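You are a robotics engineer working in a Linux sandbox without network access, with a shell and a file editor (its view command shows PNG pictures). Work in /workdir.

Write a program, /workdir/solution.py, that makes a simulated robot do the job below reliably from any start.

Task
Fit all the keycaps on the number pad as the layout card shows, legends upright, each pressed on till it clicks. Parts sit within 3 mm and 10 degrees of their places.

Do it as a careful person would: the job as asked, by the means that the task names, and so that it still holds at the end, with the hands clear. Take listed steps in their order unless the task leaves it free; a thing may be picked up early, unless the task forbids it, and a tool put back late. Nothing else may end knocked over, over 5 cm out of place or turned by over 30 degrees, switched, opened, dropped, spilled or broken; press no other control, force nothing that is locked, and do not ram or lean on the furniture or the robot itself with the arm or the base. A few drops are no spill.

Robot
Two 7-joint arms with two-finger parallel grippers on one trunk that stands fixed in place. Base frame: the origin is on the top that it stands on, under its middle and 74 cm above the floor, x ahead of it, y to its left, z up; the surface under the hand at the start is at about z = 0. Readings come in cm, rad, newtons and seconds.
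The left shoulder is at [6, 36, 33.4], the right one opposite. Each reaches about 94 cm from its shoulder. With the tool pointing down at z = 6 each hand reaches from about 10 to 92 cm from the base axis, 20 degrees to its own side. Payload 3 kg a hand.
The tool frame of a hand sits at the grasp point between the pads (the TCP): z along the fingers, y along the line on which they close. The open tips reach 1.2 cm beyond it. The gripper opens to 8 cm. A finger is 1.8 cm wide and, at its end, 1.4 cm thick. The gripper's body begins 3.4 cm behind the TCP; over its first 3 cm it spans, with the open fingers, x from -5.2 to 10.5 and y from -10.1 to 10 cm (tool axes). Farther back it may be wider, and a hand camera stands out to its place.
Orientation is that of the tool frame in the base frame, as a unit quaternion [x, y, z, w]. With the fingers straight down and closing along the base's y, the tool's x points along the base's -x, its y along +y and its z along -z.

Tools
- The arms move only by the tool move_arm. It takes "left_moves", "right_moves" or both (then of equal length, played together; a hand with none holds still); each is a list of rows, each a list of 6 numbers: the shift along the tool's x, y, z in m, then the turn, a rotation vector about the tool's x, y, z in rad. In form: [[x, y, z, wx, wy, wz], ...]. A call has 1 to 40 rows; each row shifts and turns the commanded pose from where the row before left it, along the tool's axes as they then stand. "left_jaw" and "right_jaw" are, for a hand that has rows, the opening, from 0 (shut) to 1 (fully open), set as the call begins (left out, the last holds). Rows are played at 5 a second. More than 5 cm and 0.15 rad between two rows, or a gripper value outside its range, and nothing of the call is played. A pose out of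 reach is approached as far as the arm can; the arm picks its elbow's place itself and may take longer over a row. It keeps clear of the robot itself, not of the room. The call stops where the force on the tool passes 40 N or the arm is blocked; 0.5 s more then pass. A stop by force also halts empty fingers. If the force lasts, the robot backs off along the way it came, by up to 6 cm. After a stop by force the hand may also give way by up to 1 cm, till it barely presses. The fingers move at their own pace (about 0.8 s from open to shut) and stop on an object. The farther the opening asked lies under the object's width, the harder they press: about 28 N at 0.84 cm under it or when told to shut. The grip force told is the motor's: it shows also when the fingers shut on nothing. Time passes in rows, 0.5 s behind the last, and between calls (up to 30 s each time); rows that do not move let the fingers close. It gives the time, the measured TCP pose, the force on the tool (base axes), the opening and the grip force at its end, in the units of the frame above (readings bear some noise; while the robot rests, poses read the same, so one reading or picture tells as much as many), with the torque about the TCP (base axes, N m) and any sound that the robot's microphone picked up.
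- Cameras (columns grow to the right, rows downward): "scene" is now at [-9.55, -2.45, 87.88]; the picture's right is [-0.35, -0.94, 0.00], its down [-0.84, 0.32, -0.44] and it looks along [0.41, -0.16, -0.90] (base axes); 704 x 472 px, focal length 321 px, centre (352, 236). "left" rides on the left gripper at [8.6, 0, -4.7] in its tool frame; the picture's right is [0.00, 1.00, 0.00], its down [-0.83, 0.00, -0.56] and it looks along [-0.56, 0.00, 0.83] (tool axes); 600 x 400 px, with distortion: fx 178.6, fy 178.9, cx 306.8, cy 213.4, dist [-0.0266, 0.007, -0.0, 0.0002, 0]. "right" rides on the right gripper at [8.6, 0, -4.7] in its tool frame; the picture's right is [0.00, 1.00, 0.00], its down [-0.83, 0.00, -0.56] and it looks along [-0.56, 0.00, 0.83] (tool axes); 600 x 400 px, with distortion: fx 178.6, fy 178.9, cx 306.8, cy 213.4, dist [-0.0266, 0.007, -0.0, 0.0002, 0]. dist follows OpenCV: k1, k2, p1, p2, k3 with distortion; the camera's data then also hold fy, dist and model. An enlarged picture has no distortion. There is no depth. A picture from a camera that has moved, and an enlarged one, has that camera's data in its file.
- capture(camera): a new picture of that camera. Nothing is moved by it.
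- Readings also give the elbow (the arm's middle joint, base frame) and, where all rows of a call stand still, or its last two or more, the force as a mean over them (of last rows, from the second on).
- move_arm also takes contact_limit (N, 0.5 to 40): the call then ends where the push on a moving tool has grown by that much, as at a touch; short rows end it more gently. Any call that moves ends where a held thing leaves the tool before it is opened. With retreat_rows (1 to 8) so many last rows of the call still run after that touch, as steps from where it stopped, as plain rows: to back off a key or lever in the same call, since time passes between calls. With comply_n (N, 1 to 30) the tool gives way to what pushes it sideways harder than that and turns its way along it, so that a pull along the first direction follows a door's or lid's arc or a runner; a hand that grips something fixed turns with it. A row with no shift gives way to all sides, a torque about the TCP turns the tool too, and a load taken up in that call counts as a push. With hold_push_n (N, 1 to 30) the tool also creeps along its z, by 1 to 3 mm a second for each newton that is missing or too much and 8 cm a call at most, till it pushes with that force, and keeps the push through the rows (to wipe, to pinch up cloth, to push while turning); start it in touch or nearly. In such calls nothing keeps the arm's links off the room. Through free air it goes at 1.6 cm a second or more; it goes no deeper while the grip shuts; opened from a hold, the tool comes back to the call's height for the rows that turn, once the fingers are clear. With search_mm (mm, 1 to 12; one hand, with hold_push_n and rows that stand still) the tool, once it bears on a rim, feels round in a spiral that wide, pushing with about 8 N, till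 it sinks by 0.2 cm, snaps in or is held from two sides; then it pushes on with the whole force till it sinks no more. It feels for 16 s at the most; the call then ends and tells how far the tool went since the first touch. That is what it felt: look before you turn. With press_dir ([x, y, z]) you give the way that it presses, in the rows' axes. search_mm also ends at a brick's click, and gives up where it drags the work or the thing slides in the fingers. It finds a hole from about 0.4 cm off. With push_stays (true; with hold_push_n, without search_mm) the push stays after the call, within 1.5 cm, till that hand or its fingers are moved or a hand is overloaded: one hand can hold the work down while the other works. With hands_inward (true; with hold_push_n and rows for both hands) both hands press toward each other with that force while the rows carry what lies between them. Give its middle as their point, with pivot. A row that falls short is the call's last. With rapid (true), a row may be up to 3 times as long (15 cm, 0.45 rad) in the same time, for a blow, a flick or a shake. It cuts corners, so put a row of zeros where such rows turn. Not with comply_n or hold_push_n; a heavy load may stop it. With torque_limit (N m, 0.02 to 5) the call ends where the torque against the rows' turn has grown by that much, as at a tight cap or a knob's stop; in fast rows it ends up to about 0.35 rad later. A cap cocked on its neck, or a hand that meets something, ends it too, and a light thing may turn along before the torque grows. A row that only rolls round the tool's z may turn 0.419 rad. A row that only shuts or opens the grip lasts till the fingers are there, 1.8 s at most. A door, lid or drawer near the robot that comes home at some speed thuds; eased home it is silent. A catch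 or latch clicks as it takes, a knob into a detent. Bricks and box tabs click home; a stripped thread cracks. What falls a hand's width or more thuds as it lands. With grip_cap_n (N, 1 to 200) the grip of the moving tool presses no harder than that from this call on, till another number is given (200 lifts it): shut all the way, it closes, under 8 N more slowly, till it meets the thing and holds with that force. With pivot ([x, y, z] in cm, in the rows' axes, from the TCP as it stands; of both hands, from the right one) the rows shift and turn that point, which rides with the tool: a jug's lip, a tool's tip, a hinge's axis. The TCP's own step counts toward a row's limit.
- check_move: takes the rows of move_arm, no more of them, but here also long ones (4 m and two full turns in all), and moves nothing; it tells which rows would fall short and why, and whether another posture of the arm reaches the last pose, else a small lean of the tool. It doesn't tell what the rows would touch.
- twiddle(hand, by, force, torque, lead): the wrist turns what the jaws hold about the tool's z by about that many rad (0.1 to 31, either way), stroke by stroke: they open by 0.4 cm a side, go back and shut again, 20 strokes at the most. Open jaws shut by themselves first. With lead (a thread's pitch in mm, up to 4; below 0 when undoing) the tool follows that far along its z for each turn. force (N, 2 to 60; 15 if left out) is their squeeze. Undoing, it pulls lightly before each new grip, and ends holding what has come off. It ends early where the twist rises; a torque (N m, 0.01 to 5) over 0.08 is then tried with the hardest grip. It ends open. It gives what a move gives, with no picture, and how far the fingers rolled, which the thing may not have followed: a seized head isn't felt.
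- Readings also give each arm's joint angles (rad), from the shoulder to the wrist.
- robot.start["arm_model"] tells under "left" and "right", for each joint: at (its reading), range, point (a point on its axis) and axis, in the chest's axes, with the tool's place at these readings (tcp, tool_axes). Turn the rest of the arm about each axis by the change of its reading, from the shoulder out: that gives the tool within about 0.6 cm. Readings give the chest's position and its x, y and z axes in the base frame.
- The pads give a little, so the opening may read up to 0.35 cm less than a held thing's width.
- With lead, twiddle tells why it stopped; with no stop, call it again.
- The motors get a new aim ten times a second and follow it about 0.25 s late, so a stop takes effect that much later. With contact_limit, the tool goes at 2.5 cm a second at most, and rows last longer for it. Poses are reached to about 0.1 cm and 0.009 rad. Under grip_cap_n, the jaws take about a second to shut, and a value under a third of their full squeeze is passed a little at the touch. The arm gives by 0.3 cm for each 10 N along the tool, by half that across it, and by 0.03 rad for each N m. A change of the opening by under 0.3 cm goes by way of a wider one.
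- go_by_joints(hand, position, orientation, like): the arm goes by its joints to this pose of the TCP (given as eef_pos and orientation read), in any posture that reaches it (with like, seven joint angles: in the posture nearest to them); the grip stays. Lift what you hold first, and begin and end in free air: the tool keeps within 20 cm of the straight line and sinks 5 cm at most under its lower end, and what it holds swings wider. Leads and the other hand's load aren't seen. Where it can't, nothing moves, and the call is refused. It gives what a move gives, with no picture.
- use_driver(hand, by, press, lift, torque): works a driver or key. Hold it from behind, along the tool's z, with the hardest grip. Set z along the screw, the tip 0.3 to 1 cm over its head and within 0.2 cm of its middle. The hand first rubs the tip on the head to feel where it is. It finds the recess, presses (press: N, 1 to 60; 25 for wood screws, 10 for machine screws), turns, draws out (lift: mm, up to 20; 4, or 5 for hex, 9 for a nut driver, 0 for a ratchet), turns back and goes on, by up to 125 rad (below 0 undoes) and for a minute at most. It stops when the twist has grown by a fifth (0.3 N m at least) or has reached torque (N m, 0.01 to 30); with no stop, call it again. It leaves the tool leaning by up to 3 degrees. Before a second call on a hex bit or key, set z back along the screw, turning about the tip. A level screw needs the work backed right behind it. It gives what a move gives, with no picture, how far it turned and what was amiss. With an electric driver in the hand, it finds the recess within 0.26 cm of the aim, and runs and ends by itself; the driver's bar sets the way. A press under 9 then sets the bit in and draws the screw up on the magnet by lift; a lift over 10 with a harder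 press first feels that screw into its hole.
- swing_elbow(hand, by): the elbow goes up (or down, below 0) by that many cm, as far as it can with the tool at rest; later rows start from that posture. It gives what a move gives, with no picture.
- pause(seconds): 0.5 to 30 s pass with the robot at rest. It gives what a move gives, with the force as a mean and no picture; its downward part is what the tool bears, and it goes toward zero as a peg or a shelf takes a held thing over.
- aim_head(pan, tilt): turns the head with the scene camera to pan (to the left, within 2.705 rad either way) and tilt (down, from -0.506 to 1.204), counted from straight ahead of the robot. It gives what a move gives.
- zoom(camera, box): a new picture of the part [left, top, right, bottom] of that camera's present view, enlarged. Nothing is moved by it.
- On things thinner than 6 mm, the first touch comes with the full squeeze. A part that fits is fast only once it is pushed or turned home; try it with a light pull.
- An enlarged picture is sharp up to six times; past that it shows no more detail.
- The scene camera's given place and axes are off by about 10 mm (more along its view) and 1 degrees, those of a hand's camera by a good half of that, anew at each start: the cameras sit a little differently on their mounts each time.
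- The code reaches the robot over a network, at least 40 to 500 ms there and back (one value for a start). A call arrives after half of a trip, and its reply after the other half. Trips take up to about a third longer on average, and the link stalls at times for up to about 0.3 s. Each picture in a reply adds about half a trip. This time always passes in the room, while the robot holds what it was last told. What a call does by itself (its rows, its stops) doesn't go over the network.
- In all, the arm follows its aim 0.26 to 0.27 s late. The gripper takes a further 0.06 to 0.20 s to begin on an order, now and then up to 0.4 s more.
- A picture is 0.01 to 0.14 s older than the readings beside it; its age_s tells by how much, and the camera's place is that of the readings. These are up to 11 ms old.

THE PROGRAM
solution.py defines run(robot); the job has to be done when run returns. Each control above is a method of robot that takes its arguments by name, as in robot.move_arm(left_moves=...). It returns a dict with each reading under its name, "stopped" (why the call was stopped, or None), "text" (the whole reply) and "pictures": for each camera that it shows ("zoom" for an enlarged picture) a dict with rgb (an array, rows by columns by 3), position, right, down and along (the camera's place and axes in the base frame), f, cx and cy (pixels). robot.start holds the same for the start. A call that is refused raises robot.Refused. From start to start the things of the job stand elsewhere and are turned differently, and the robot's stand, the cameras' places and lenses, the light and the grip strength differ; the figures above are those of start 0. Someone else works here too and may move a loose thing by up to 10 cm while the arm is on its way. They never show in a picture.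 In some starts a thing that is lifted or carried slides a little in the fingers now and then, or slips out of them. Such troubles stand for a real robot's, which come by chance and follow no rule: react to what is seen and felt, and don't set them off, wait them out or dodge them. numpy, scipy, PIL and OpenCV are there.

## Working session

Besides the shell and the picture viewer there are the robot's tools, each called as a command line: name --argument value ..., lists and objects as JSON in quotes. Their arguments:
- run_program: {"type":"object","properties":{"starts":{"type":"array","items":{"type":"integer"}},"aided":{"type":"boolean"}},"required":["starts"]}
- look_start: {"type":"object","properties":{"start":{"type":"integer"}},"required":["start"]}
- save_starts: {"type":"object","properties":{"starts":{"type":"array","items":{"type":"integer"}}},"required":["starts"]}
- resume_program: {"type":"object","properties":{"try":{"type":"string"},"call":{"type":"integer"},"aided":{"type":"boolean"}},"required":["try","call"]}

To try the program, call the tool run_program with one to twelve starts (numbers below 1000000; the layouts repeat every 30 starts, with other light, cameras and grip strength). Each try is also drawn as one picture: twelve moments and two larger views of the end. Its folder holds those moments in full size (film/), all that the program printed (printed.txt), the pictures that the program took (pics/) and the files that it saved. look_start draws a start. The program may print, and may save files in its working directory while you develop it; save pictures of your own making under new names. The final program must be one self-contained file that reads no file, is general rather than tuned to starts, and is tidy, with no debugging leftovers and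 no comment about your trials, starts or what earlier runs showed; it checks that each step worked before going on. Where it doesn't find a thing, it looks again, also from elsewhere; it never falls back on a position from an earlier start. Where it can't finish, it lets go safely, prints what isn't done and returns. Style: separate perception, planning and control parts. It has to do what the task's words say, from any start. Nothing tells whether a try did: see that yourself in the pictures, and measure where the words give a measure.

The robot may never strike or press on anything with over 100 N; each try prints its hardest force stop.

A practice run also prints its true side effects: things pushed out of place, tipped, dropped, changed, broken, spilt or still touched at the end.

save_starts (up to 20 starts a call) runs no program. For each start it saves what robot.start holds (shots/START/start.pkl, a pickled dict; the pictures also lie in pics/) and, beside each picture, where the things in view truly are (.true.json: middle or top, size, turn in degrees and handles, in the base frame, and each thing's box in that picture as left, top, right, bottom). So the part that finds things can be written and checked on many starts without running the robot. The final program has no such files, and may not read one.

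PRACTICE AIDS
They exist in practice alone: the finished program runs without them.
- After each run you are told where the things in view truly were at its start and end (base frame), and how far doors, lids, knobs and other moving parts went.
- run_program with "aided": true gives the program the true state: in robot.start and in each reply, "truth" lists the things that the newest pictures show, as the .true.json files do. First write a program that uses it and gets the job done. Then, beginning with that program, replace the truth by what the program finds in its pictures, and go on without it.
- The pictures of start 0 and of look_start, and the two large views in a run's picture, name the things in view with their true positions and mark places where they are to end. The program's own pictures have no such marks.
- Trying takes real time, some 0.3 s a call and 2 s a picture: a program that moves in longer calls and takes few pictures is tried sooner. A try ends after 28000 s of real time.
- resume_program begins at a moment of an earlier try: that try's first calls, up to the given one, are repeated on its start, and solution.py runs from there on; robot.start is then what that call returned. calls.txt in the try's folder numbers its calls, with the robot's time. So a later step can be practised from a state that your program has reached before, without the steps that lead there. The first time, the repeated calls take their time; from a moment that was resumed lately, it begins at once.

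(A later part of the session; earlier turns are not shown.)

```bash
cd /workdir; cat src/p2.py
```

```text
# ======================================================================================
# Planning
# ======================================================================================

# A hand's pose is an array: the TCP's x, y, z, its yaw, and its pitch from pointing down.
# At yaw 0 the camera is on the robot's side; a pitch above 0 raises the camera.
SHOULDERS = {'left': np.array([6.0, 36.0, 33.4]), 'right': np.array([6.0, -36.0, 33.4])}
OUTWARD = {'left': 1, 'right': -1}
CENTRE = np.array([28.0, 0, 0])

# Parts of the hand, in the tool's axes.
CAMERA = np.array([8.6, 0, -4.7])
TIPS = np.array([0, 0, 1.2])
PRESS = np.array([-0.9, 0, 1.2])

PITCH = 15  # leaning thus, the fingers dip between seated caps with a corner only
PAD_PITCHES = PITCH, 28, 40, 46  # the steeper ones are for keys near the robot's mast
GRIP_DEPTH = 0.45
SIGHTING = 4.5  # this far back from a grip, the hand's camera sees the cap best
FULL_OPENING, FINGER_PLAY = 7.9, 0.8
EMPTY = 0.6  # fingers that shut farther than this hold no cap
CLEAR_LEVEL = 4.6  # whatever travels over the work top stays above this
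TENT_HEIGHT, TENT_DEPTH, TENT_MARGIN = 27.0, 19.5, 1.3
BOARD_PARTS_TOP = 2.6
FINGER_FLOOR = PRESSED_TOP - 0.08  # seated caps give way to a finger down to here


def attitude(yaw, pitch):
    return spin(yaw) * Rotation.from_quat([0, 1, 0, 0]) * Rotation.from_euler('y', pitch, degrees=True)


def pose_at(point, yaw, pitch, part):
    """The hand's pose that brings a part of it to a point."""
    return np.r_[point - attitude(yaw, pitch).apply(part), yaw, pitch]


def parts_at(pose, parts):
    return attitude(*pose[3:]).apply(parts) + pose[:3]


def raised(pose, by, slant=0):
    """The pose raised; with a slant also moved backward, by so much for each cm."""
    return pose + np.r_[by * spin(pose[3]).apply([slant, 0, 1]), 0, 0]


def drawn_back(pose, by):
    """The pose drawn back along the fingers, and raised clear of the work."""
    pose = np.r_[parts_at(pose, [0, 0, -by]), pose[3:]]
    return raised(pose, max(0, CLEAR_LEVEL - parts_at(pose, finger_points(0))[:, 2].min()))


def box_points(xs, ys, zs):
    return np.array(np.meshgrid(xs, ys, zs)).reshape(3, -1).T


def finger_points(opening):
    half = np.vstack([box_points([-0.9, 0, 0.9], opening / 2 + np.array([0, 0.7, 1.4]), [1.2]),
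                      box_points([-0.9, 0.9], opening / 2 + np.array([0, 1.6]), [0.2]),
                      box_points([-0.9, 0, 0.9], [opening / 2 + 1.9], [-0.7]),
                      box_points([-1, 0, 1], [opening / 2 + 2.6], [-3.4])])
    return np.vstack([half, half * [1, -1, 1]])


HAND = np.vstack([box_points([-2.4, 2.4], np.linspace(-10.3, 10.3, 13), [-3.4]),
                  box_points([-3.2, 3.2], np.linspace(-10.3, 10.3, 13), [-6.5, -10]),
                  box_points([-5.2], np.linspace(-2.6, 2.6, 5), [-4.47, -5.6, -6.8, -8.2, -10]),
                  box_points([7.4, 9.6], [-1.4, 0, 1.4], [-4.0]), box_points([10.9], [-1.4, 0, 1.4], [-5.5, -7.5]),
                  [(5.2 * np.cos(a), 5.2 * np.sin(a), z) for a in np.radians(range(0, 360, 30))
                   for z in range(-28, -11, 4)]])
# The robot keeps these points of the hand that far from the arms' columns, and 6 cm less from the mast.
GUARDED = np.array([[0, 0, -6.3], [0, 0, -20], [9.85, 1.1, -4.75], [9.85, -1.1, -4.75],
                    [0, 8.4, -5.5], [0, -8.4, -5.5]])
GUARDS = [15.6, 15.0, 10.2, 10.2, 12.4, 12.4]
FINGER_GUARD = [1.2, 1.8, 2.7, 3.7], [11.1, 11.85, 12.6, 12.95]  # the same for the fingers, by their height
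POSTS = np.array([SHOULDERS['left'][:2], SHOULDERS['right'][:2], [-2, 0]])
POST_RELIEF = np.array([0, 0, 6])
BRACKET = np.array([[0, 0, 11.1], [7.6, 2.7, 1.5]])  # juts out from the mast: its middle and half its size


def post_gap(pose, opening=2.0):
    """How much nearer to its columns the robot would let the hand come."""
    points = parts_at(pose, np.vstack([GUARDED, [[-0.9, way * (opening / 2 + 0.7), -0.5] for way in (1, -1)]]))
    guards = np.r_[GUARDS, np.interp(points[-2:, 2], *FINGER_GUARD)]
    return (np.linalg.norm(points[:, :2] - POSTS[:, None], axis=2) + POST_RELIEF[:, None] - guards).min()


def from_post(point):
    """A point's offset from the nearest column."""
    offsets = point[:2] - POSTS
    return offsets[(np.linalg.norm(offsets, axis=1) + POST_RELIEF).argmin()]


def bracket_gap(points):
    beyond = abs(points - BRACKET[0]) - BRACKET[1]
    return np.linalg.norm(np.maximum(beyond, 0), axis=1) + np.minimum(beyond.max(1), 0)


def in_sight(pose, point):
    """Whether the hand's camera looks past the mast's bracket to a point."""
    return bracket_gap(np.linspace(parts_at(pose, CAMERA), point, 25)).min() > 0.7


def unit(vector):
    return vector / (np.linalg.norm(vector) + 1e-9)


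def lifted(pose, by):
    """The pose raised; beside the robot's columns, which would hold the hand back, also shifted away from them."""
    return pose + by * np.r_[0.2 * (post_gap(pose) < 1) * unit(from_post(pose)), 1, 0, 0]


def tent_gap(points, foot):
    """How far the points stay from a folded card that stands behind its foot line."""
    along = unit(foot[1] - foot[0])
    offset = points[:, :2] - foot.mean(0)
    sideways = abs(offset @ along) - np.linalg.norm(foot[1] - foot[0]) / 2
    depth = abs(offset @ [along[1], -along[0]] - TENT_DEPTH / 2)
    slope = TENT_DEPTH / 2 / TENT_HEIGHT
    front = (depth - slope * (TENT_HEIGHT - points[:, 2])) / np.hypot(1, slope)
    return np.hypot(np.maximum(front, 0), np.maximum(sideways, 0)) + np.minimum(np.maximum(front, sideways), 0)


class Bench:
    """What stands on the work top: the folded cards, and the low things as upright blocks."""

    def __init__(self, tents, trays, boards, pad, seated, caps):
        self.tents, self.pad, self.caps = tents, pad, caps
        blocks = [('tray', tray.place([0, 0], TRAY_FLOOR), tray.yaw, [8.7, 8.7]) for tray in trays]
        blocks += [('rim', tray.place(8.7 * spin(side).apply([1, 0, 0])[:2], 0.9), tray.yaw + side, [0.6, 9.2])
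                   for tray in trays for side in (0, 90, 180, 270)]
        blocks += [('board', board.place([0, 0], level), board.yaw, sides / 2 - inset)
                   for board, sides in boards for level, inset in ((0.65, -0.2), (BOARD_PARTS_TOP, 1.1))]
        blocks += [('pad', pad.place([0, 0.45], 1.6), pad.yaw, [4.6, 5.95]),
                   ('stems', pad.place([0, 0], STEM_LEVEL), pad.yaw, [3.7, 4.65])]
        blocks += [('seated', pad.place(KEY_XY[key], FINGER_FLOOR), pad.yaw, 0.95 + cap_size(key) / 2)
                   for key in seated]
        for key, cap in caps.items():
            shape = spin(-cap.yaw).apply(cap.points - cap.middle)
            blocks.append((str(key), cap.middle + [0, 0, shape[:, 2].max()], cap.yaw, abs(shape[:, :2]).max(0) + 0.05))
        self.names, self.tops, yaws, self.halves = (np.array(column) for column in zip(*blocks))
        self.axes = Rotation.from_euler('z', yaws[:, None], degrees=True).as_matrix()[:, :2, :2]

    def covering(self, points):
        """For each point, which blocks it lies over."""
        local = np.einsum('nmi,mij->nmj', np.atleast_2d(points)[:, None, :2] - self.tops[:, :2], self.axes)
        return (abs(local) < self.halves).all(2)

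    def over(self, name, point):
        return self.covering(point)[0, self.names == name].any()

    def floor(self, point):
        return TRAY_FLOOR if self.over('tray', point) else 0.0

    def height(self, points, but=None):
        """The level of what lies under each point, leaving out one block: the stems, or a key's loose cap."""
        return np.where(self.covering(points) & (self.names != str(but)), self.tops[:, 2], 0).max(1)

    def shortfall(self, pose, openings, key, slant=0):
        """How much higher a hand that goes down to a cap must stay to clear all else."""
        points = parts_at(pose, np.vstack([HAND, *map(finger_points, openings)]))
        points = points[points[:, 2] < 6]
        points = np.vstack([points + (raised(pose, by, slant) - pose)[:3] for by in ((0, 0.6, 1.2) if slant else (0,))])
        return (self.height(points, key) + 0.15 - points[:, 2]).max()

    def room(self, pose, opening=3.0):
        """The hand's room, beyond the margins, from the standing cards and the robot's fixed parts."""
        points = parts_at(pose, np.vstack([HAND, finger_points(opening)]))
        return min(3 * post_gap(pose, opening), 2 * (bracket_gap(points).min() - 0.6),
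                   *(tent_gap(points, foot).min() - TENT_MARGIN for foot in self.tents))

    def slides(self, cap, shift):
        """Whether a cap can be pushed that far without running into something."""
        front = cap.points[(cap.points - cap.middle) @ shift > 0]
        return self.height(np.vstack([front + shift / 2, front + shift]), cap.key).max() < cap.points[:, 2].min() + 0.3

    def free(self, points):
        """Whether a loose cap's middle could be at the points."""
        ground = self.height(points, 'stems')
        return points[:, 2] > np.where(ground == FINGER_FLOOR, SEATED_TOP, ground) + 0.3

    def places_round(self, point, reach):
        """Where the middle of a cap that has fallen near a point may be."""
        steps = np.arange(-reach, reach, 0.25)
        places = box_points(point[0] + steps, point[1] + steps, np.arange(0.5, 2.6, 0.25))
        places[:, 2] += self.height(places, 'stems')
        return places[places[:, 2] < self.height(places) + 1.8]

    def open_ground(self, point):
        """Whether a loose cap could lie at a point."""
        ground = np.array([[point[0], point[1], 0], [point[0] - 8, point[1], 0]])
        return (0 < point[0] < 58 and abs(point[1]) < 50 and self.height(point)[0] != BOARD_PARTS_TOP
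                and all(tent_gap(ground, foot).min() > -0.5 for foot in self.tents))


def wrist_yaw(side, point, yaw):
    """That yaw as the wrist can take it at a point, and its margin to the wrist's stops."""
    offset = point[:2] - SHOULDERS[side][:2]
    easiest = np.degrees(np.arctan2(offset[1], offset[0])) - 45 * OUTWARD[side]
    turn = wrap(yaw - easiest)
    return easiest + turn, 164 - abs(turn)


def for_arm(side, pose):
    return np.r_[pose[:3], wrist_yaw(side, pose, pose[3])[0], pose[4]]


def strain(side, pose):
    """How awkward a pose is for an arm: 0 is easy, infinite is out of the question."""
    root = parts_at(pose, [0, 0, -20.7])
    along = (pose[:3] - root) / 20.7
    crank = (SHOULDERS[side] - root) * [1, 1, 0]
    crank = unit(crank - along * (crank @ along))
    reach, margin = np.linalg.norm(root + 8.8 * crank - SHOULDERS[side]), wrist_yaw(side, pose, pose[3])[1]
    if not 21.5 < reach < 70.5 or margin < 6 or crank[2] < -0.5:
        return np.inf
    return max(0, 30 - reach) / 6 + max(0, reach - 60) / 6 + max(0, 60 - margin) / 30 + 3 * max(0, -0.3 - crank[2])


def routes(bench, start, goal):
    """Ways from one pose to another that keep clear of the tall things, simplest first."""
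    def shifted(pose, x, y, lift):
        aside = (parts_at(pose, [0, 0, 10]) - pose[:3])[:2]
        return np.r_[x + aside[0], y + aside[1], max(start[2], goal[2]) + lift, pose[3:]]

    ends = start, goal
    backs = [drawn_back(pose, 8) for pose in ends]
    between = np.clip((start[1] + goal[1]) / 2, -8, 8)
    ways = [[], [shifted(pose, min(pose[0], 31), pose[1], 0) for pose in ends],
            [shifted(pose, 26, between, 2) for pose in ends], backs,
            [backs[0], *(shifted(pose, 26, between, 10) for pose in ends), backs[1]],
            [raised(pose, max(0, TENT_HEIGHT + 5 - pose[2])) for pose in ends]]
    least = min(0, bench.room(start) - 0.1, bench.room(goal) - 0.1)
    for way in ways:
        poses = [start] + way + [goal]
        if all(bench.room(pose) > least for a, b in zip(poses, poses[1:])
               for pose in np.linspace(a, b, 2 + int(abs(a - b)[:3].max() / 2 + abs(a - b)[3:].max() / 10))):
            yield poses[1:]


def cheapest_first(options):
    return sorted((option for option in options if option[0] < np.inf), key=lambda option: option[0])


# ---- taking and laying down caps -----------------------------------------------------

@dataclass
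class Grip:
    """A way to take a cap."""
    twist: float  # the hand's yaw against the cap's
    pitch: float
    width: float  # of the cap between the fingers
    part: np.ndarray  # of the fingers; it comes over the cap's middle
    level: float  # and lies that much higher
    slack: float  # by how much the shut fingers' opening may fall short of the width
    slant: float = 0  # of the way down to the cap and up again
    pushes: bool = False  # one finger only pushes the cap to the hand's middle

    @property
    def opening(self):
        return self.width + FINGER_PLAY + 2 * abs(self.part[1])

    @property
    def inset(self):
        """How far the fingers' low corners stay short of the cap's middle."""
        return np.linalg.norm((self.part - low_corner(self.pitch, 0))[::2])

    def holds(self, opening):
        return max(self.width - self.slack, EMPTY) < opening < self.width + min(self.slack + 0.02, 0.5)

    def pose(self, side, cap):
        return for_arm(side, pose_at(cap.middle + [0, 0, self.level], cap.yaw + self.twist, self.pitch, self.part))

    def outlook(self, pose):
        """From the pose that grips, the one that shows the cap beforehand."""
        return drawn_back(raised(pose, 1.5, self.slant), 0) if self.pitch > 40 else drawn_back(pose, SIGHTING)

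    def sights(self, side, cap):
        """Whether the cap can be measured from there."""
        return bool(cap.sighting) and self.pitch > -20 and in_sight(self.outlook(self.pose(side, cap)), cap.middle)


def carrying_pose(pose, held):
    """The pose raised till the held cap is clear of the work."""
    lowest = parts_at(pose, np.vstack([held.points, finger_points(0)]))[:, 2].min()
    return lifted(pose, max(0, CLEAR_LEVEL + 0.4 - lowest))


def hover_pose(pose, back=0):
    """From a pose at a cap or a stem, the one that shows what lies beneath the fingers."""
    return drawn_back(raised(pose, 2.0), back + max(0, pose[4] - PITCH) / 10)


def stem_outlook(pose, key):
    return hover_pose(pose, 1.2 + 0.8 * cap_size(key).sum())


def shallow_grips(bench, side, key):
    """The least leaning grips with which the arm gets over a key's stem."""
    home = bench.pad.cap(key)
    for pitch in PAD_PITCHES:
        grips = []
        for twist in (0, 90, 180, 270):
            grip = Grip(twist, pitch, 1.4 + cap_size(key)[0 if twist % 180 else 1],
                        low_corner(pitch, 0.2 * PITCH / pitch), CAP_HEIGHT / 2 - GRIP_DEPTH, 0.08)
            put = grip.pose(side, home)
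            outlooks = stem_outlook(put, key), hover_pose(raised(put, 0.8))
            if (all(bench.room(pose, grip.opening) > 0 for pose in (put, raised(put, 1.5), *outlooks))
                    and all(in_sight(pose, home.middle) for pose in outlooks) and strain(side, put) < np.inf):
                grips.append(grip)
        if grips:
            return grips
    return []


def seating_grips(bench, side, cap):
    """Grips with which the arm can put the cap straight on its stem, with their costs."""
    for grip in shallow_grips(bench, side, cap.key):
        take, put = grip.pose(side, cap), grip.pose(side, bench.pad.cap(cap.key))
        room = min(bench.room(pose, grip.opening) for pose in (take, raised(take, 3), put))
        if room > 0 and bench.shortfall(take, [grip.opening], cap.key) < 0 and grip.sights(side, cap):
            yield (strain(side, take) + strain(side, put) + max(0, 4 - room) / 2 + grip.width - 1.4
                   + (grip.pitch - PITCH) / 10 + abs(take[3] - put[3]) / 400), grip


def in_hand(cap, position, turn):
    """A cap in the frame of a tool that has shut on it."""
    held = Cap(cap.key, turn.inv().apply(cap.position - position), turn.inv() * cap.turn)
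    held.position[1] -= held.middle[1]
    return held


def righting_pitch(held):
    """The hand's pitch that sets a held cap down most upright, and the tilt that is left."""
    pitches = np.arange(-28, 51)
    ups = np.array([np.sin(np.radians(pitches)), 0 * pitches, -np.cos(np.radians(pitches))])
    drops = (held.points @ ups).min(0) - (finger_points(0) @ ups).min(0)
    tilts = np.degrees(np.arccos(np.clip(held.turn.apply([0, 0, 1]) @ ups, -1, 1)))
    best = (tilts + 360 * (drops > 0.3)).argmin()
    return pitches[best], tilts[best]


def low_corner(pitch, inset):
    """The point of the fingers that lies level with their lowest corner, that far in from it."""
    return TIPS + np.sign(pitch) * (attitude(0, pitch).inv().apply([-inset, 0, 0]) - [0.9, 0, 0])


def deep_grips(bench, cap, twist, askew):
    """Grips in which the fingers bite with their low corners: whole tips would squeeze the cap out.

    Beside a standing card or a column of the robot, the hand may stand aside so that one finger draws the cap in.
    At the columns the fingers lean far over; so they can't hold a cap that stands askew, but still push it.
    """
    closing = spin(cap.yaw + twist).apply([0, 1, 0])
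    width = np.ptp(cap.points @ closing) + (0 if cap.sighting else 0.2)
    aside = np.array([0, FULL_OPENING - FINGER_PLAY - width, 0]) / 2
    away, outward = from_post(cap.middle), closing @ unit(cap.middle - CENTRE)
    by_card = any(tent_gap(cap.points, foot).min() < 11 for foot in bench.tents)
    awkward = by_card or np.hypot(*away) < 12 or not cap.sighting
    for pitch in (PITCH, -14, 28) + (40,) * int(askew < 16) + (-28,) * int(awkward):
        yield Grip(twist, pitch, width, low_corner(pitch, 0.2), -0.1, 3)
        if by_card and abs(outward) > 0.5:
            yield Grip(twist, pitch, width, low_corner(pitch, 0.5) + np.sign(outward) * aside, -0.1, 3, pushes=True)
    off_line = wrap(cap.yaw + twist - np.degrees(np.arctan2(away[1], away[0])))
    if np.linalg.norm(away) < GUARDS[0] and abs(off_line) < 52:
        for pitch, inset, share in product((32, 36, *range(41, 58, 2)), (0, 0.2, 0.4), (0, 0.5, 1)):
            if askew < 8 or share == 1 and abs(off_line) > 12:
                part = low_corner(pitch, inset) + share * np.sign(off_line) * aside
                yield Grip(twist, pitch, width, part, -0.2, 3, pushes=askew >= 8)


def fit_in(bench, side, cap, grip):
    """Give a deep grip the slant and the level that clear what is round the cap; gives the room that is left."""
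    take = grip.pose(side, cap)
    gap = post_gap(take, grip.opening)
    if gap < -0.2 or grip.part[1] and not bench.slides(cap, attitude(*take[3:]).apply([0, -grip.part[1], 0])):
        return -np.inf
    for slant in (0, 0.7, 1.5) if grip.pitch > 30 else (0,):
        grip.slant = slant
        on_the_way = raised(take, 0.7, slant), raised(take, 1.5, slant), grip.outlook(take)
        if min(post_gap(pose, grip.opening) for pose in on_the_way) > min(gap, 0.4):
            break
    openings = np.linspace(grip.opening, grip.width, 1 + int(2 * abs(grip.part[1])))
    grip.level += max(0, bench.shortfall(take, openings, cap.key, grip.slant))
    depth = cap.points[:, 2].max() - cap.middle[2] - grip.level
    if grip.level > 0.45 or depth < max(0.28, grip.inset * np.tan(np.radians(abs(grip.pitch))) + 0.1):
        return -np.inf
    take = grip.pose(side, cap)
    return min(bench.room(pose, grip.opening) for pose in (take, raised(take, 1.5, grip.slant), grip.outlook(take)))


def fetching_grips(bench, side, cap):
    """Ways to get a cap out of a tight place or to turn it over, with their costs."""
    axes = cap.turn.as_matrix()
    for twist in range(0, 360, 15):
        closing = spin(cap.yaw + twist).apply([0, 1, 0])
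        askew = np.degrees(np.arccos(min(abs(closing @ axes).max(), 1)))
        lengthwise = abs(closing @ axes[:, :2]) @ cap_size(cap.key) / KEY_PITCH
        if lengthwise > 0.6 and askew > 25:
            continue
        for grip in deep_grips(bench, cap, twist, askew):
            room = fit_in(bench, side, cap, grip)
            if room < 0.2 - TENT_MARGIN:
                continue
            take = grip.pose(side, cap)
            cost = (strain(side, take) + 1.5 * max(0, 2 - room) + 15 * max(0, -0.5 - room) + 3 * grip.inset
                    + abs(grip.pitch) / 40 + 4 * grip.level)
            if grip.pushes:
                shift = -grip.part[1] * closing
                before, after = (min(np.linalg.norm(from_post(cap.middle + by)), 20) for by in (0, shift))
                yield cost + 5.5 - 2 * (after - before) - 0.4 * shift @ unit(CENTRE - cap.middle), grip
            else:
                tilt = righting_pitch(in_hand(cap, take[:3], attitude(*take[3:])))[1]
                yield cost + askew / 15 + abs(grip.part[1]) / 3 + tilt / 20 + lengthwise * axes[2, 2], grip


def free_spots(bench, key):
    """Level places in the middle of the work top; first the roomy ones, off the trays and away from the mast."""
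    spots = box_points(np.arange(14, 38.0), np.arange(-24, 25.0), [0])
    spots[:, 2] = bench.height(spots)
    level, room = spots[:, 2] <= TRAY_FLOOR, np.zeros(len(spots))
    for radius in np.arange(1, 5.1, 0.5):
        for angle in range(0, 360, 20):
            level &= bench.height(spots + spin(angle).apply([radius, 0, 0])) == spots[:, 2]
        room[level] = radius
    cramped = np.maximum(0, 11 - bracket_gap(spots + BRACKET[0]))
    order = np.argsort(np.linalg.norm(spots - CENTRE, axis=1) / 10 + 3 * spots[:, 2] + cramped / 2 - room)
    return spread_out(spots[order][room[order] > 1.9 + cap_size(key).sum() / 2], 3)[:12]


def laying_poses(bench, side, held, opening, start):
    """Poses that set a held cap down on a free spot as upright as can be, best first."""
    pitch = righting_pitch(held)[0]
    options = []
    for rank, spot in enumerate(free_spots(bench, held.key)):
        for yaw in range(0, 360, 30):
            pose = for_arm(side, pose_at(spot, yaw, pitch, held.middle))
            pose = raised(pose, spot[2] - parts_at(pose, held.points)[:, 2].min())
            short, room = max(0, bench.shortfall(pose, [opening + 0.5], held.key)), bench.room(pose, opening)
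            if short < 0.6 and room > 1:
                options.append((strain(side, pose) + rank / 4 + 3 * short + abs(pose[3] - start[3]) / 150
                                + max(0, 6 - room) / 3, raised(pose, short)))
    return [pose for _, pose in cheapest_first(options)]


def pressing_poses(bench, side, cap):
    """Poses over a cap that lies on its stem, from which to look at it and press it, with their costs."""
    for grip in shallow_grips(bench, side, cap.key):
        pose = hover_pose(raised(grip.pose(side, bench.pad.cap(cap.key)), 1.1))
        yield strain(side, pose), pose


# ---- looking with a hand's camera ----------------------------------------------------

def spread_out(points, gap):
    """The points in their order, without those that lie near an earlier one."""
    kept = []
    for point in points:
        if all(np.linalg.norm(point - other) > gap for other in kept):
            kept.append(point)
    return kept


def round_about(frame, reach):
    return frame.x - reach, frame.x + reach, frame.y - reach, frame.y + reach


def looking_poses(bench, side, point, eyes, start):
    """Poses that bring the camera to one of the eyes (the earlier the better) with the point in sight."""
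    options = []
    for rank, eye in enumerate(eyes):
        for yaw in range(0, 360, 30):
            for pitch in (PITCH, 40):
                pose = for_arm(side, pose_at(point + eye, yaw, pitch, CAMERA))
                ray = attitude(*pose[3:]).inv().apply(-np.array(eye))
                if -1.0 < ray[0] / ray[2] < 0 and bench.room(pose) > 1.5 and in_sight(pose, point):
                    options.append((strain(side, pose) + rank + pitch / 25 + abs(pose[3] - start[3]) / 100, pose))
    return [pose for _, pose in cheapest_first(options)]


def overhead_poses(bench, side, point, height, start):
    inward = np.clip(CENTRE - point, -height, height) * [1, 1, 0]
    return looking_poses(bench, side, point, [share * inward + [0, 0, height] for share in (0, 0.35, 0.7)], start)[:10]


def calibration_poses(bench, side):
    """Groups of poses round the pad; one of each group is to be visited."""
    centre = bench.pad.place([0, 0], 0)
    easiest = wrist_yaw(side, centre, -100 * OUTWARD[side])[0]
    groups = []
    for turn, pitch, height, aside in ((120, 15, 12, 0), (60, 15, 15, 4), (60, 5, 10, -4), (0, 15, 9, 0),
                                       (-50, 25, 12, 4), (-50, 15, 15, -4), (-110, 15, 11, 0)):
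        group = []
        for share, draw_in, lift in ((1, 0, 0), (1, 0.4, 3), (0.7, 0.4, 3), (0.7, 0.8, 6), (0.3, 0.8, 6)):
            yaw = easiest + share * turn * OUTWARD[side]
            point = centre + spin(yaw).apply([2, aside, height + lift]) + draw_in * (CENTRE - centre)
            pose = np.r_[point, yaw, pitch]
            if bench.room(pose) > 2.5 and strain(side, pose) < np.inf:
                group.append(pose)
        groups.append(group)
    return groups
```

```bash
cd /workdir; sed -n 1,400p src/p3.py
```

```text
# ======================================================================================
# Control
# ======================================================================================

# An arm's way from over the work to behind the robot: its first joint's angle (rad) and its reach.
STATIONS = [(0.9, 45), (0, 45), (-1.1, 50), (-2.27, 58)]
# The robot's mast and columns hide these from the scene camera.
BLIND_SPOTS = np.array([(7.0, 0, 0), (18, 38, 0), (18, -38, 0)])
ATTEMPTS = 12  # for one cap, in one round of work
PATIENCE = 5  # after so many setbacks in a row, everything is found anew


class Setback(Exception):
    """A step did not work; the job goes on from what can be seen afterwards."""


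# A fit to a picture that shows nothing usable fails like any other step.
TROUBLES = Setback, ValueError, cv2.error


def zoom_box(view, point, radius):
    height, width = view.rgb.shape[:2]
    half = np.array([1.5, 1]) * radius * view.f / max((point - view.position) @ view.axes[:, 2], 1)
    half = np.minimum(half, [width / 2, height / 2])
    centre = np.clip(view.project(point), half, [width, height] - half)
    return [int(v) for v in np.r_[centre - half, centre + half]]


class Arm:
    """One arm with its gripper and camera."""

    def __init__(self, robot, side):
        self.robot, self.side = robot, side
        self.lens = robot.start['pictures'][side]
        self.camera_error = None
        self.held = None  # the cap between the fingers, in the tool's frame
        self.clicked = False
        self.parked = False
        self.pose = np.zeros(5)
        self.read(robot.start)
        self.resume()
        self.camera_offsets = [self.lens['position'] - self.at(CAMERA)]  # its stated place against the hand's readings

    def read(self, reply):
        self.position = np.array(reply[self.side + '_eef_pos'])
        self.turn = Rotation.from_quat(reply[self.side + '_orientation'])
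        self.opening = reply[self.side + '_opening']
        self.clicked |= any('heard' in line and ('snap' in line or 'click' in line)
                            for line in reply['text'].splitlines())

    def resume(self):
        """Take the measured pose for the commanded one."""
        y = self.turn.apply([0, 1, 0])
        yaw = np.degrees(np.arctan2(-y[0], y[1]))
        z = (spin(-yaw) * self.turn).apply([0, 0, 1])
        self.pose = np.r_[self.position, self.pose[3] + wrap(yaw - self.pose[3]), np.degrees(np.arctan2(-z[0], -z[2]))]
        self.aim = self.position, self.turn

    def at(self, part):
        return self.position + self.turn.apply(part)

    @property
    def cap(self):
        """The held cap in the base frame."""
        return Cap(self.held.key, self.at(self.held.position), self.turn * self.held.turn)

    def in_the_way(self):
        """Points round the fingers, and round the cap that they hold."""
        return np.vstack([self.at(finger_points(self.opening))] + ([self.cap.points] if self.held else []))

    def rows(self, poses, step, sweep):
        """Rows through the poses, each with the commanded pose that it leads to."""
        (position, turn), last, rows = self.aim, self.pose, []
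        for pose in poses:
            change = pose - last
            count = np.ceil(max(np.linalg.norm(change[:3]) / step, np.linalg.norm(change[3:]) / sweep))
            for between in np.linspace(last, pose, int(count) + 1)[1:]:
                shift = np.round(turn.inv().apply(between[:3] - position) / 100, 4)
                twist = np.round((turn.inv() * attitude(*between[3:])).as_rotvec(), 3)
                position, turn = position + 100 * turn.apply(shift), turn * Rotation.from_rotvec(twist)
                rows.append((np.r_[shift, twist].tolist(), (position, turn), between))
            last = pose
        return rows

    def reaches(self, poses):
        """How many of the poses the arm would get to, one after the other."""
        rows = [row for row, _, _ in self.rows(poses, 25, 50)]
        try:
            answer = self.robot.check_move(**{self.side + '_moves': rows})['text'] if rows else ''
        except self.robot.Refused:
            return 0
        if 'fall short' not in answer:
            return len(poses)
        first = int(re.search(r'\d+', answer + ' 0')[0])
        return sum(len(self.rows(poses[:count], 25, 50)) < first for count in range(1, len(poses)))

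    def move(self, poses, step=4.5, opening=None, still=0, **options):
        """Play the way through the poses; gives why it was stopped, or None."""
        rows = self.rows(poses, step, 7.5)
        rows += [([0.0] * 6, *(rows[-1][1:] if rows else (self.aim, self.pose)))] * still
        if opening is not None:
            options[self.side + '_jaw'] = float(opening) / 8
        for first in range(0, len(rows), 40):
            batch = rows[first:first + 40]
            try:
                reply = self.robot.move_arm(**{self.side + '_moves': [row for row, _, _ in batch]}, **options)
            except self.robot.Refused as refusal:
                raise Setback(f'a move was refused: {refusal}') from refusal
            self.read(reply)
            self.aim, self.pose = batch[-1][1:]
            if reply['stopped']:
                if 'contact_limit' not in options or 'measured' in reply['stopped']:
                    self.resume()
                return reply['stopped']
            if 'out of reach' in reply['text'] or np.linalg.norm(self.position - self.aim[0]) > 2:
                self.resume()
                break
        return None

    def travel(self, poses, step=4.5, **options):
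        """Go through free air, and make sure of arriving."""
        goal = poses[-1]
        for _ in range(3):
            stopped = self.move(poses, step, still=1, **options)
            if stopped:
                raise Setback(f'the {self.side} arm was {stopped}')
            gap = np.linalg.norm(self.position - goal[:3])
            if gap < 0.5 and (self.turn.inv() * attitude(*goal[3:])).magnitude() < 0.03:
                return
            if gap > 5 and len(poses) > 1:
                break
            self.resume()
            poses = [goal]
        raise Setback(f'the {self.side} arm fell short')

    def lower(self, by, force, step=0.1, slant=0):
        """Go down till something pushes back with that force; gives whether it did."""
        stopped = self.move([raised(self.pose, -by, slant)], step, contact_limit=force)
        if stopped:
            back = raised(self.pose, self.position[2] - self.pose[2], slant) - self.pose
            self.aim, self.pose = (self.aim[0] + back[:3], self.aim[1]), self.pose + back
        return bool(stopped)

    def settle(self, part, point, across, down, tries):
        """Creep till a part of the hand is that near to a point; gives whether it is."""
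        for left in range(tries, -1, -1):
            error = point - self.at(part)
            if np.hypot(*error[:2]) < across and abs(error[2]) < down:
                return True
            if left and self.move([self.pose + np.r_[0.6 * error, 0, 0]], 0.3):
                raise Setback('the hand was stopped at fine work')
        return False

    def set_fingers(self, opening):
        self.move([], opening=opening, still=3, grip_cap_n=8)

    def rise(self, level, step=4.5):
        """Go up to a level; where the robot holds the hand back, shift it away from the column or to the middle."""
        to_other_arm = np.linalg.norm(self.pose[:2] - SHOULDERS[self.side][:2] * [1, -1])
        for shift in (8 * (to_other_arm < 24 and self.pose[2] > 7), 2, 4, 6, 6):
            if self.pose[2] < level - 1:
                hemmed_in = self.pose[2] < 6 and post_gap(self.pose) < 2
                way = from_post(self.pose) if hemmed_in else (CENTRE - self.position)[:2]
                aside = self.pose + np.r_[shift * unit(way), 1.5, 0, 0]
                self.move([aside, raised(aside, level - aside[2])], step, still=1)
                self.resume()

    def swing(self, stations):
        """Swing the arm by its joints, high over everything, into a natural posture."""
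        self.rise(38)
        if self.position[2] < 12:
            raise Setback(f'the {self.side} hand could not be raised')
        for angle, reach in stations:
            bearing = -np.degrees(angle) * OUTWARD[self.side]
            pose = np.r_[SHOULDERS[self.side][:2] + spin(bearing).apply([reach, 0, 0])[:2], 40, bearing, 0]
            try:
                self.read(self.robot.go_by_joints(hand=self.side, position=pose[:3].tolist(),
                                                  orientation=attitude(*pose[3:]).as_quat().tolist(),
                                                  like=[angle, -0.1, 0, 2.0, 0, 1.2, 0]))
                self.pose = pose
                self.resume()
            except self.robot.Refused:
                self.travel([np.r_[pose[:3], wrist_yaw(self.side, pose, self.pose[3])[0], 0]])

    def look(self, point, radius):
        """An enlarged picture of what lies within the radius of a point."""
        eye = dict(self.lens, position=self.at(CAMERA), right=self.turn.apply([0, 1, 0]),
                   down=self.turn.apply([-0.83, 0, -0.56]), along=self.turn.apply([-0.56, 0, 0.83]))
        box = zoom_box(View(eye, self.camera_error), point, radius)
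        picture = self.robot.zoom(camera=self.side, box=box)['pictures']['zoom']
        self.camera_offsets.append(picture['position'] - self.at(CAMERA))
        return View(dict(picture, position=picture['position'] - np.median(self.camera_offsets, 0)), self.camera_error)


class Job:
    """The whole job: survey, calibrate, then fit one cap after the other."""

    def __init__(self, robot):
        self.robot = robot
        self.arms = [Arm(robot, side) for side in SHOULDERS]
        self.scene_map = SceneMap()
        self.legends = None
        self.pad = None
        self.tents, self.trays, self.boards = [], [], []
        self.glimpsed = {}  # loose caps as the scene camera has them
        self.measured = {}  # loose caps as a hand's camera has them
        self.seated = set()
        self.areas, self.spots = [], []  # where to look, from high up and closely: (key or None for any, point)
        self.tried = {key: [] for key in KEYS}  # the hand poses tried for a cap, and how much round them that rules out
        self.attempts = dict.fromkeys(KEYS, 0)
        self.pressed = set()  # caps that have been pressed where they were found

    @property
    def bench(self):
        caps = {key: replace(cap, position=np.r_[self.scene_map(cap.position), cap.position[2]])
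                for key, cap in self.glimpsed.items()}
        trays = [Frame(*self.scene_map([tray.x, tray.y]), tray.yaw) for tray in self.trays]
        boards = [(Frame(*self.scene_map([board.x, board.y]), board.yaw), sides) for board, sides in self.boards]
        return Bench([self.scene_map(foot) for foot in self.tents], trays, boards, self.pad, self.seated,
                     {**caps, **self.measured})

    @property
    def missing(self):
        held = {arm.held.key for arm in self.arms if arm.held}
        return set(KEYS) - self.seated - held - set(self.glimpsed) - set(self.measured)

    def colours(self, keys):
        return {key: self.legends[key].colour for key in keys}

    def forget(self, key):
        self.glimpsed.pop(key, None)
        self.measured.pop(key, None)

    def note(self, key, point):
        """Remember where to look first, should that cap go missing."""
        self.spots.insert(0, (key, point))
        self.areas.insert(0, (key, point * [1, 1, 0]))

    # ---- getting about ---------------------------------------------------------------

    def park(self, arm):
        if not arm.parked:
            arm.swing(STATIONS)
            arm.parked = True

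    def enter(self, arm):
        """Bring one arm over the work in a fresh posture, with the other out of its way."""
        for other in self.arms:
            if other is not arm:
                self.park(other)
        stations = STATIONS[-2::-1] if arm.parked else STATIONS[:1]
        arm.parked = False
        arm.swing(stations)

    def find_route(self, arm, goal, then=()):
        """A way to the goal from which the arm can go on through further poses, or None."""
        if arm.in_the_way()[:, 2].min() < CLEAR_LEVEL - 0.8:
            raise Setback('the hand is too low to travel')
        for way in routes(self.bench, arm.pose, goal):
            reached = arm.reaches(way + list(then))
            if reached >= len(way):
                return way if reached == len(way) + len(then) else None
        return None

    def go_to_any(self, arm, poses, **options):
        """Go to the first of the poses that there is a way to; gives whether there was one."""
        for pose in poses:
            way = self.find_route(arm, pose)
            if way:
                arm.travel(way, **options)
                return True
        return False

    # ---- looking with the scene camera -----------------------------------------------

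    def scene(self, pan=0.0, tilt=1.2):
        self.robot.aim_head(pan=pan, tilt=tilt)
        return View(self.robot.capture(camera='scene')['pictures']['scene'])

    def scene_zoom(self, box):
        return View(self.robot.zoom(camera='scene', box=[int(v) for v in box])['pictures']['zoom'])

    def read_card(self):
        for pan, tilt in ((0, 1.2), (0, 0.9), (0.4, 0.9), (-0.4, 0.9)):
            wide = self.scene(pan, tilt)
            box = find_chart(wide)
            if box is not None:
                wider = np.array(box) + np.array([-1, 0, 1, 0]) * (box[2] - box[0]) / 3
                self.legends = read_chart(self.scene_zoom(np.clip(wider, 0, wide.rgb.shape[1::-1] * 2)))
                if self.legends:
                    return
        raise Setback('the layout card could not be read')

    def survey(self, pan):
        """Look the work top over with both arms out of the picture; gives the pad as seen."""
        for arm in self.arms:
            self.park(arm)
        wide = self.scene(pan)
        self.tents = find_tents(wide) or self.tents
        tiles = [self.scene_zoom(zoom_box(wide, np.array([x, y, 1.0]), 12))
                 for x in (9, 28, 47) for y in (36, 12, -12, -36)]
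        pad = find_pad(tiles, self.colours(self.seated), (5, 48, -35, 35))
        if pad is None or not self.tents:
            raise Setback('the pad and the card were not both seen')
        trays, boards = find_flat_things(wide, pad)
        self.trays, self.boards = max(trays, self.trays, key=len), max(boards, self.boards, key=len)
        self.pad = Pad(*self.scene_map([pad.x, pad.y]), pad.yaw)
        self.glimpsed, self.measured = find_caps(tiles, self.legends, set(KEYS) - self.seated), {}
        self.areas, self.spots = [], []
        if self.missing:
            known = [pad.points] + [cap.points for cap in self.glimpsed.values()]
            odd = [np.r_[self.scene_map(spot), 0] for tile in tiles
                   for spot in odd_spots(tile, set(self.colours(self.missing).values()), known)]
            odd = sorted(filter(self.bench.open_ground, odd), key=lambda spot: np.linalg.norm(spot - CENTRE))
            self.areas = [(None, point) for point in spread_out([BLIND_SPOTS[0], *odd, *BLIND_SPOTS[1:]], 8)]
        return pad

    # ---- looking with a hand's camera ------------------------------------------------

    def calibrate(self, arm):
        """Learn how the hand's camera sits, from the pad's stems seen from all round."""
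        self.enter(arm)
        sightings = []
        for group in calibration_poses(self.bench, arm.side):
            if self.go_to_any(arm, group, opening=2.2):
                view = arm.look(self.pad.place([0, 0], STEM_LEVEL), 8.5)
                pad = find_pad([view], {}, round_about(self.pad, 6))
                stems = see_stems(view, pad, KEYS) if pad else {}
                if len(stems) >= 10:
                    self.pad = pad
                    sightings.append((view, stems))
        if len(sightings) < 4:
            raise Setback(f'the {arm.side} camera saw the pad from too few sides')
        error, pad, misfit = calibrate(sightings, self.pad)
        if misfit > 0.025:
            raise Setback(f'the {arm.side} camera could not be calibrated')
        arm.camera_error, self.pad = error, pad

    def look_over_pad(self, arm):
        """Find the pad anew from above; gives the keys whose stems or seated caps show."""
        centre = self.pad.place([0, 0], STEM_LEVEL)
        for height, radius in ((16, 8), (26, 17)):
            if self.go_to_any(arm, overhead_poses(self.bench, arm.side, centre, height, arm.pose), step=3):
                view = arm.look(centre, radius)
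                pad = find_pad([view], self.colours(self.seated), round_about(self.pad, radius - 4))
                if pad is not None:
                    pad, seen = track_pad(view, pad, self.seated, self.legends, arm.in_the_way())
                if pad is not None:
                    self.pad = pad
                    return seen
        raise Setback('the pad was not found')

    def arm_over(self, point, height):
        """Bring a hand's camera over a point; gives that arm."""
        for arm in sorted(self.arms, key=lambda arm: arm.parked):
            poses = overhead_poses(self.bench, arm.side, point, height, arm.pose)
            if poses and arm.parked:
                self.enter(arm)
            if self.go_to_any(arm, poses):
                return arm
        raise Setback('neither arm gets over the place')

    def scan(self, key, point):
        """Look an area over for spots where a missing cap may lie."""
        arm, bench = self.arm_over(point, 24), self.bench
        known = [self.pad.points, arm.in_the_way()] + [cap.points for cap in bench.caps.values()]
        spots = odd_spots(arm.look(point, 15), set(self.colours(self.missing).values()), known)
        spots = sorted(filter(bench.open_ground, spots), key=lambda spot: np.linalg.norm(spot - point))[:4]
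        if np.linalg.norm(self.pad.place([0, 0], 0) - point) < 20:
            spots.append(self.pad.place([0, 0], STEM_LEVEL))
        self.spots += [(key, spot) for spot in spots]

    def inspect(self, point):
        """Find the missing caps that lie at a spot, from above and then from one side after the other."""
        reach = 7 if self.bench.over('pad', point) else 2
        arm = self.arm_over(point, 16)
        views = [arm.look(point, reach + 2)]
        if self.spot_upright(views[0]):
            return
        for bearing in range(0, 360, 90):
            eyes = [spin(bearing + aside).apply([7.5, 0, 15]) for aside in (0, 30, -30)]
            if self.go_to_any(arm, looking_poses(self.bench, arm.side, point, eyes, arm.pose)[:4]):
                views.append(arm.look(point, reach + 2))
                if self.spot_upright(views[-1]):
                    return
        while len(views) > 1 and self.missing:
            stray = self.recognise(views, point, reach)
            if stray is None:
                return
            self.measured[stray.key] = stray

    def spot_upright(self, view):
        """Note the missing caps that stand upright beside the pad in a view; gives whether there were any."""
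        upright = [self.on_floor(cap) for cap in find_caps([view], self.legends, self.missing).values()
                   if self.bench.height(cap.points).max() < 1.5]
        self.measured.update({cap.key: cap for cap in upright})
        return bool(upright)

    def recognise(self, views, point, reach):
```

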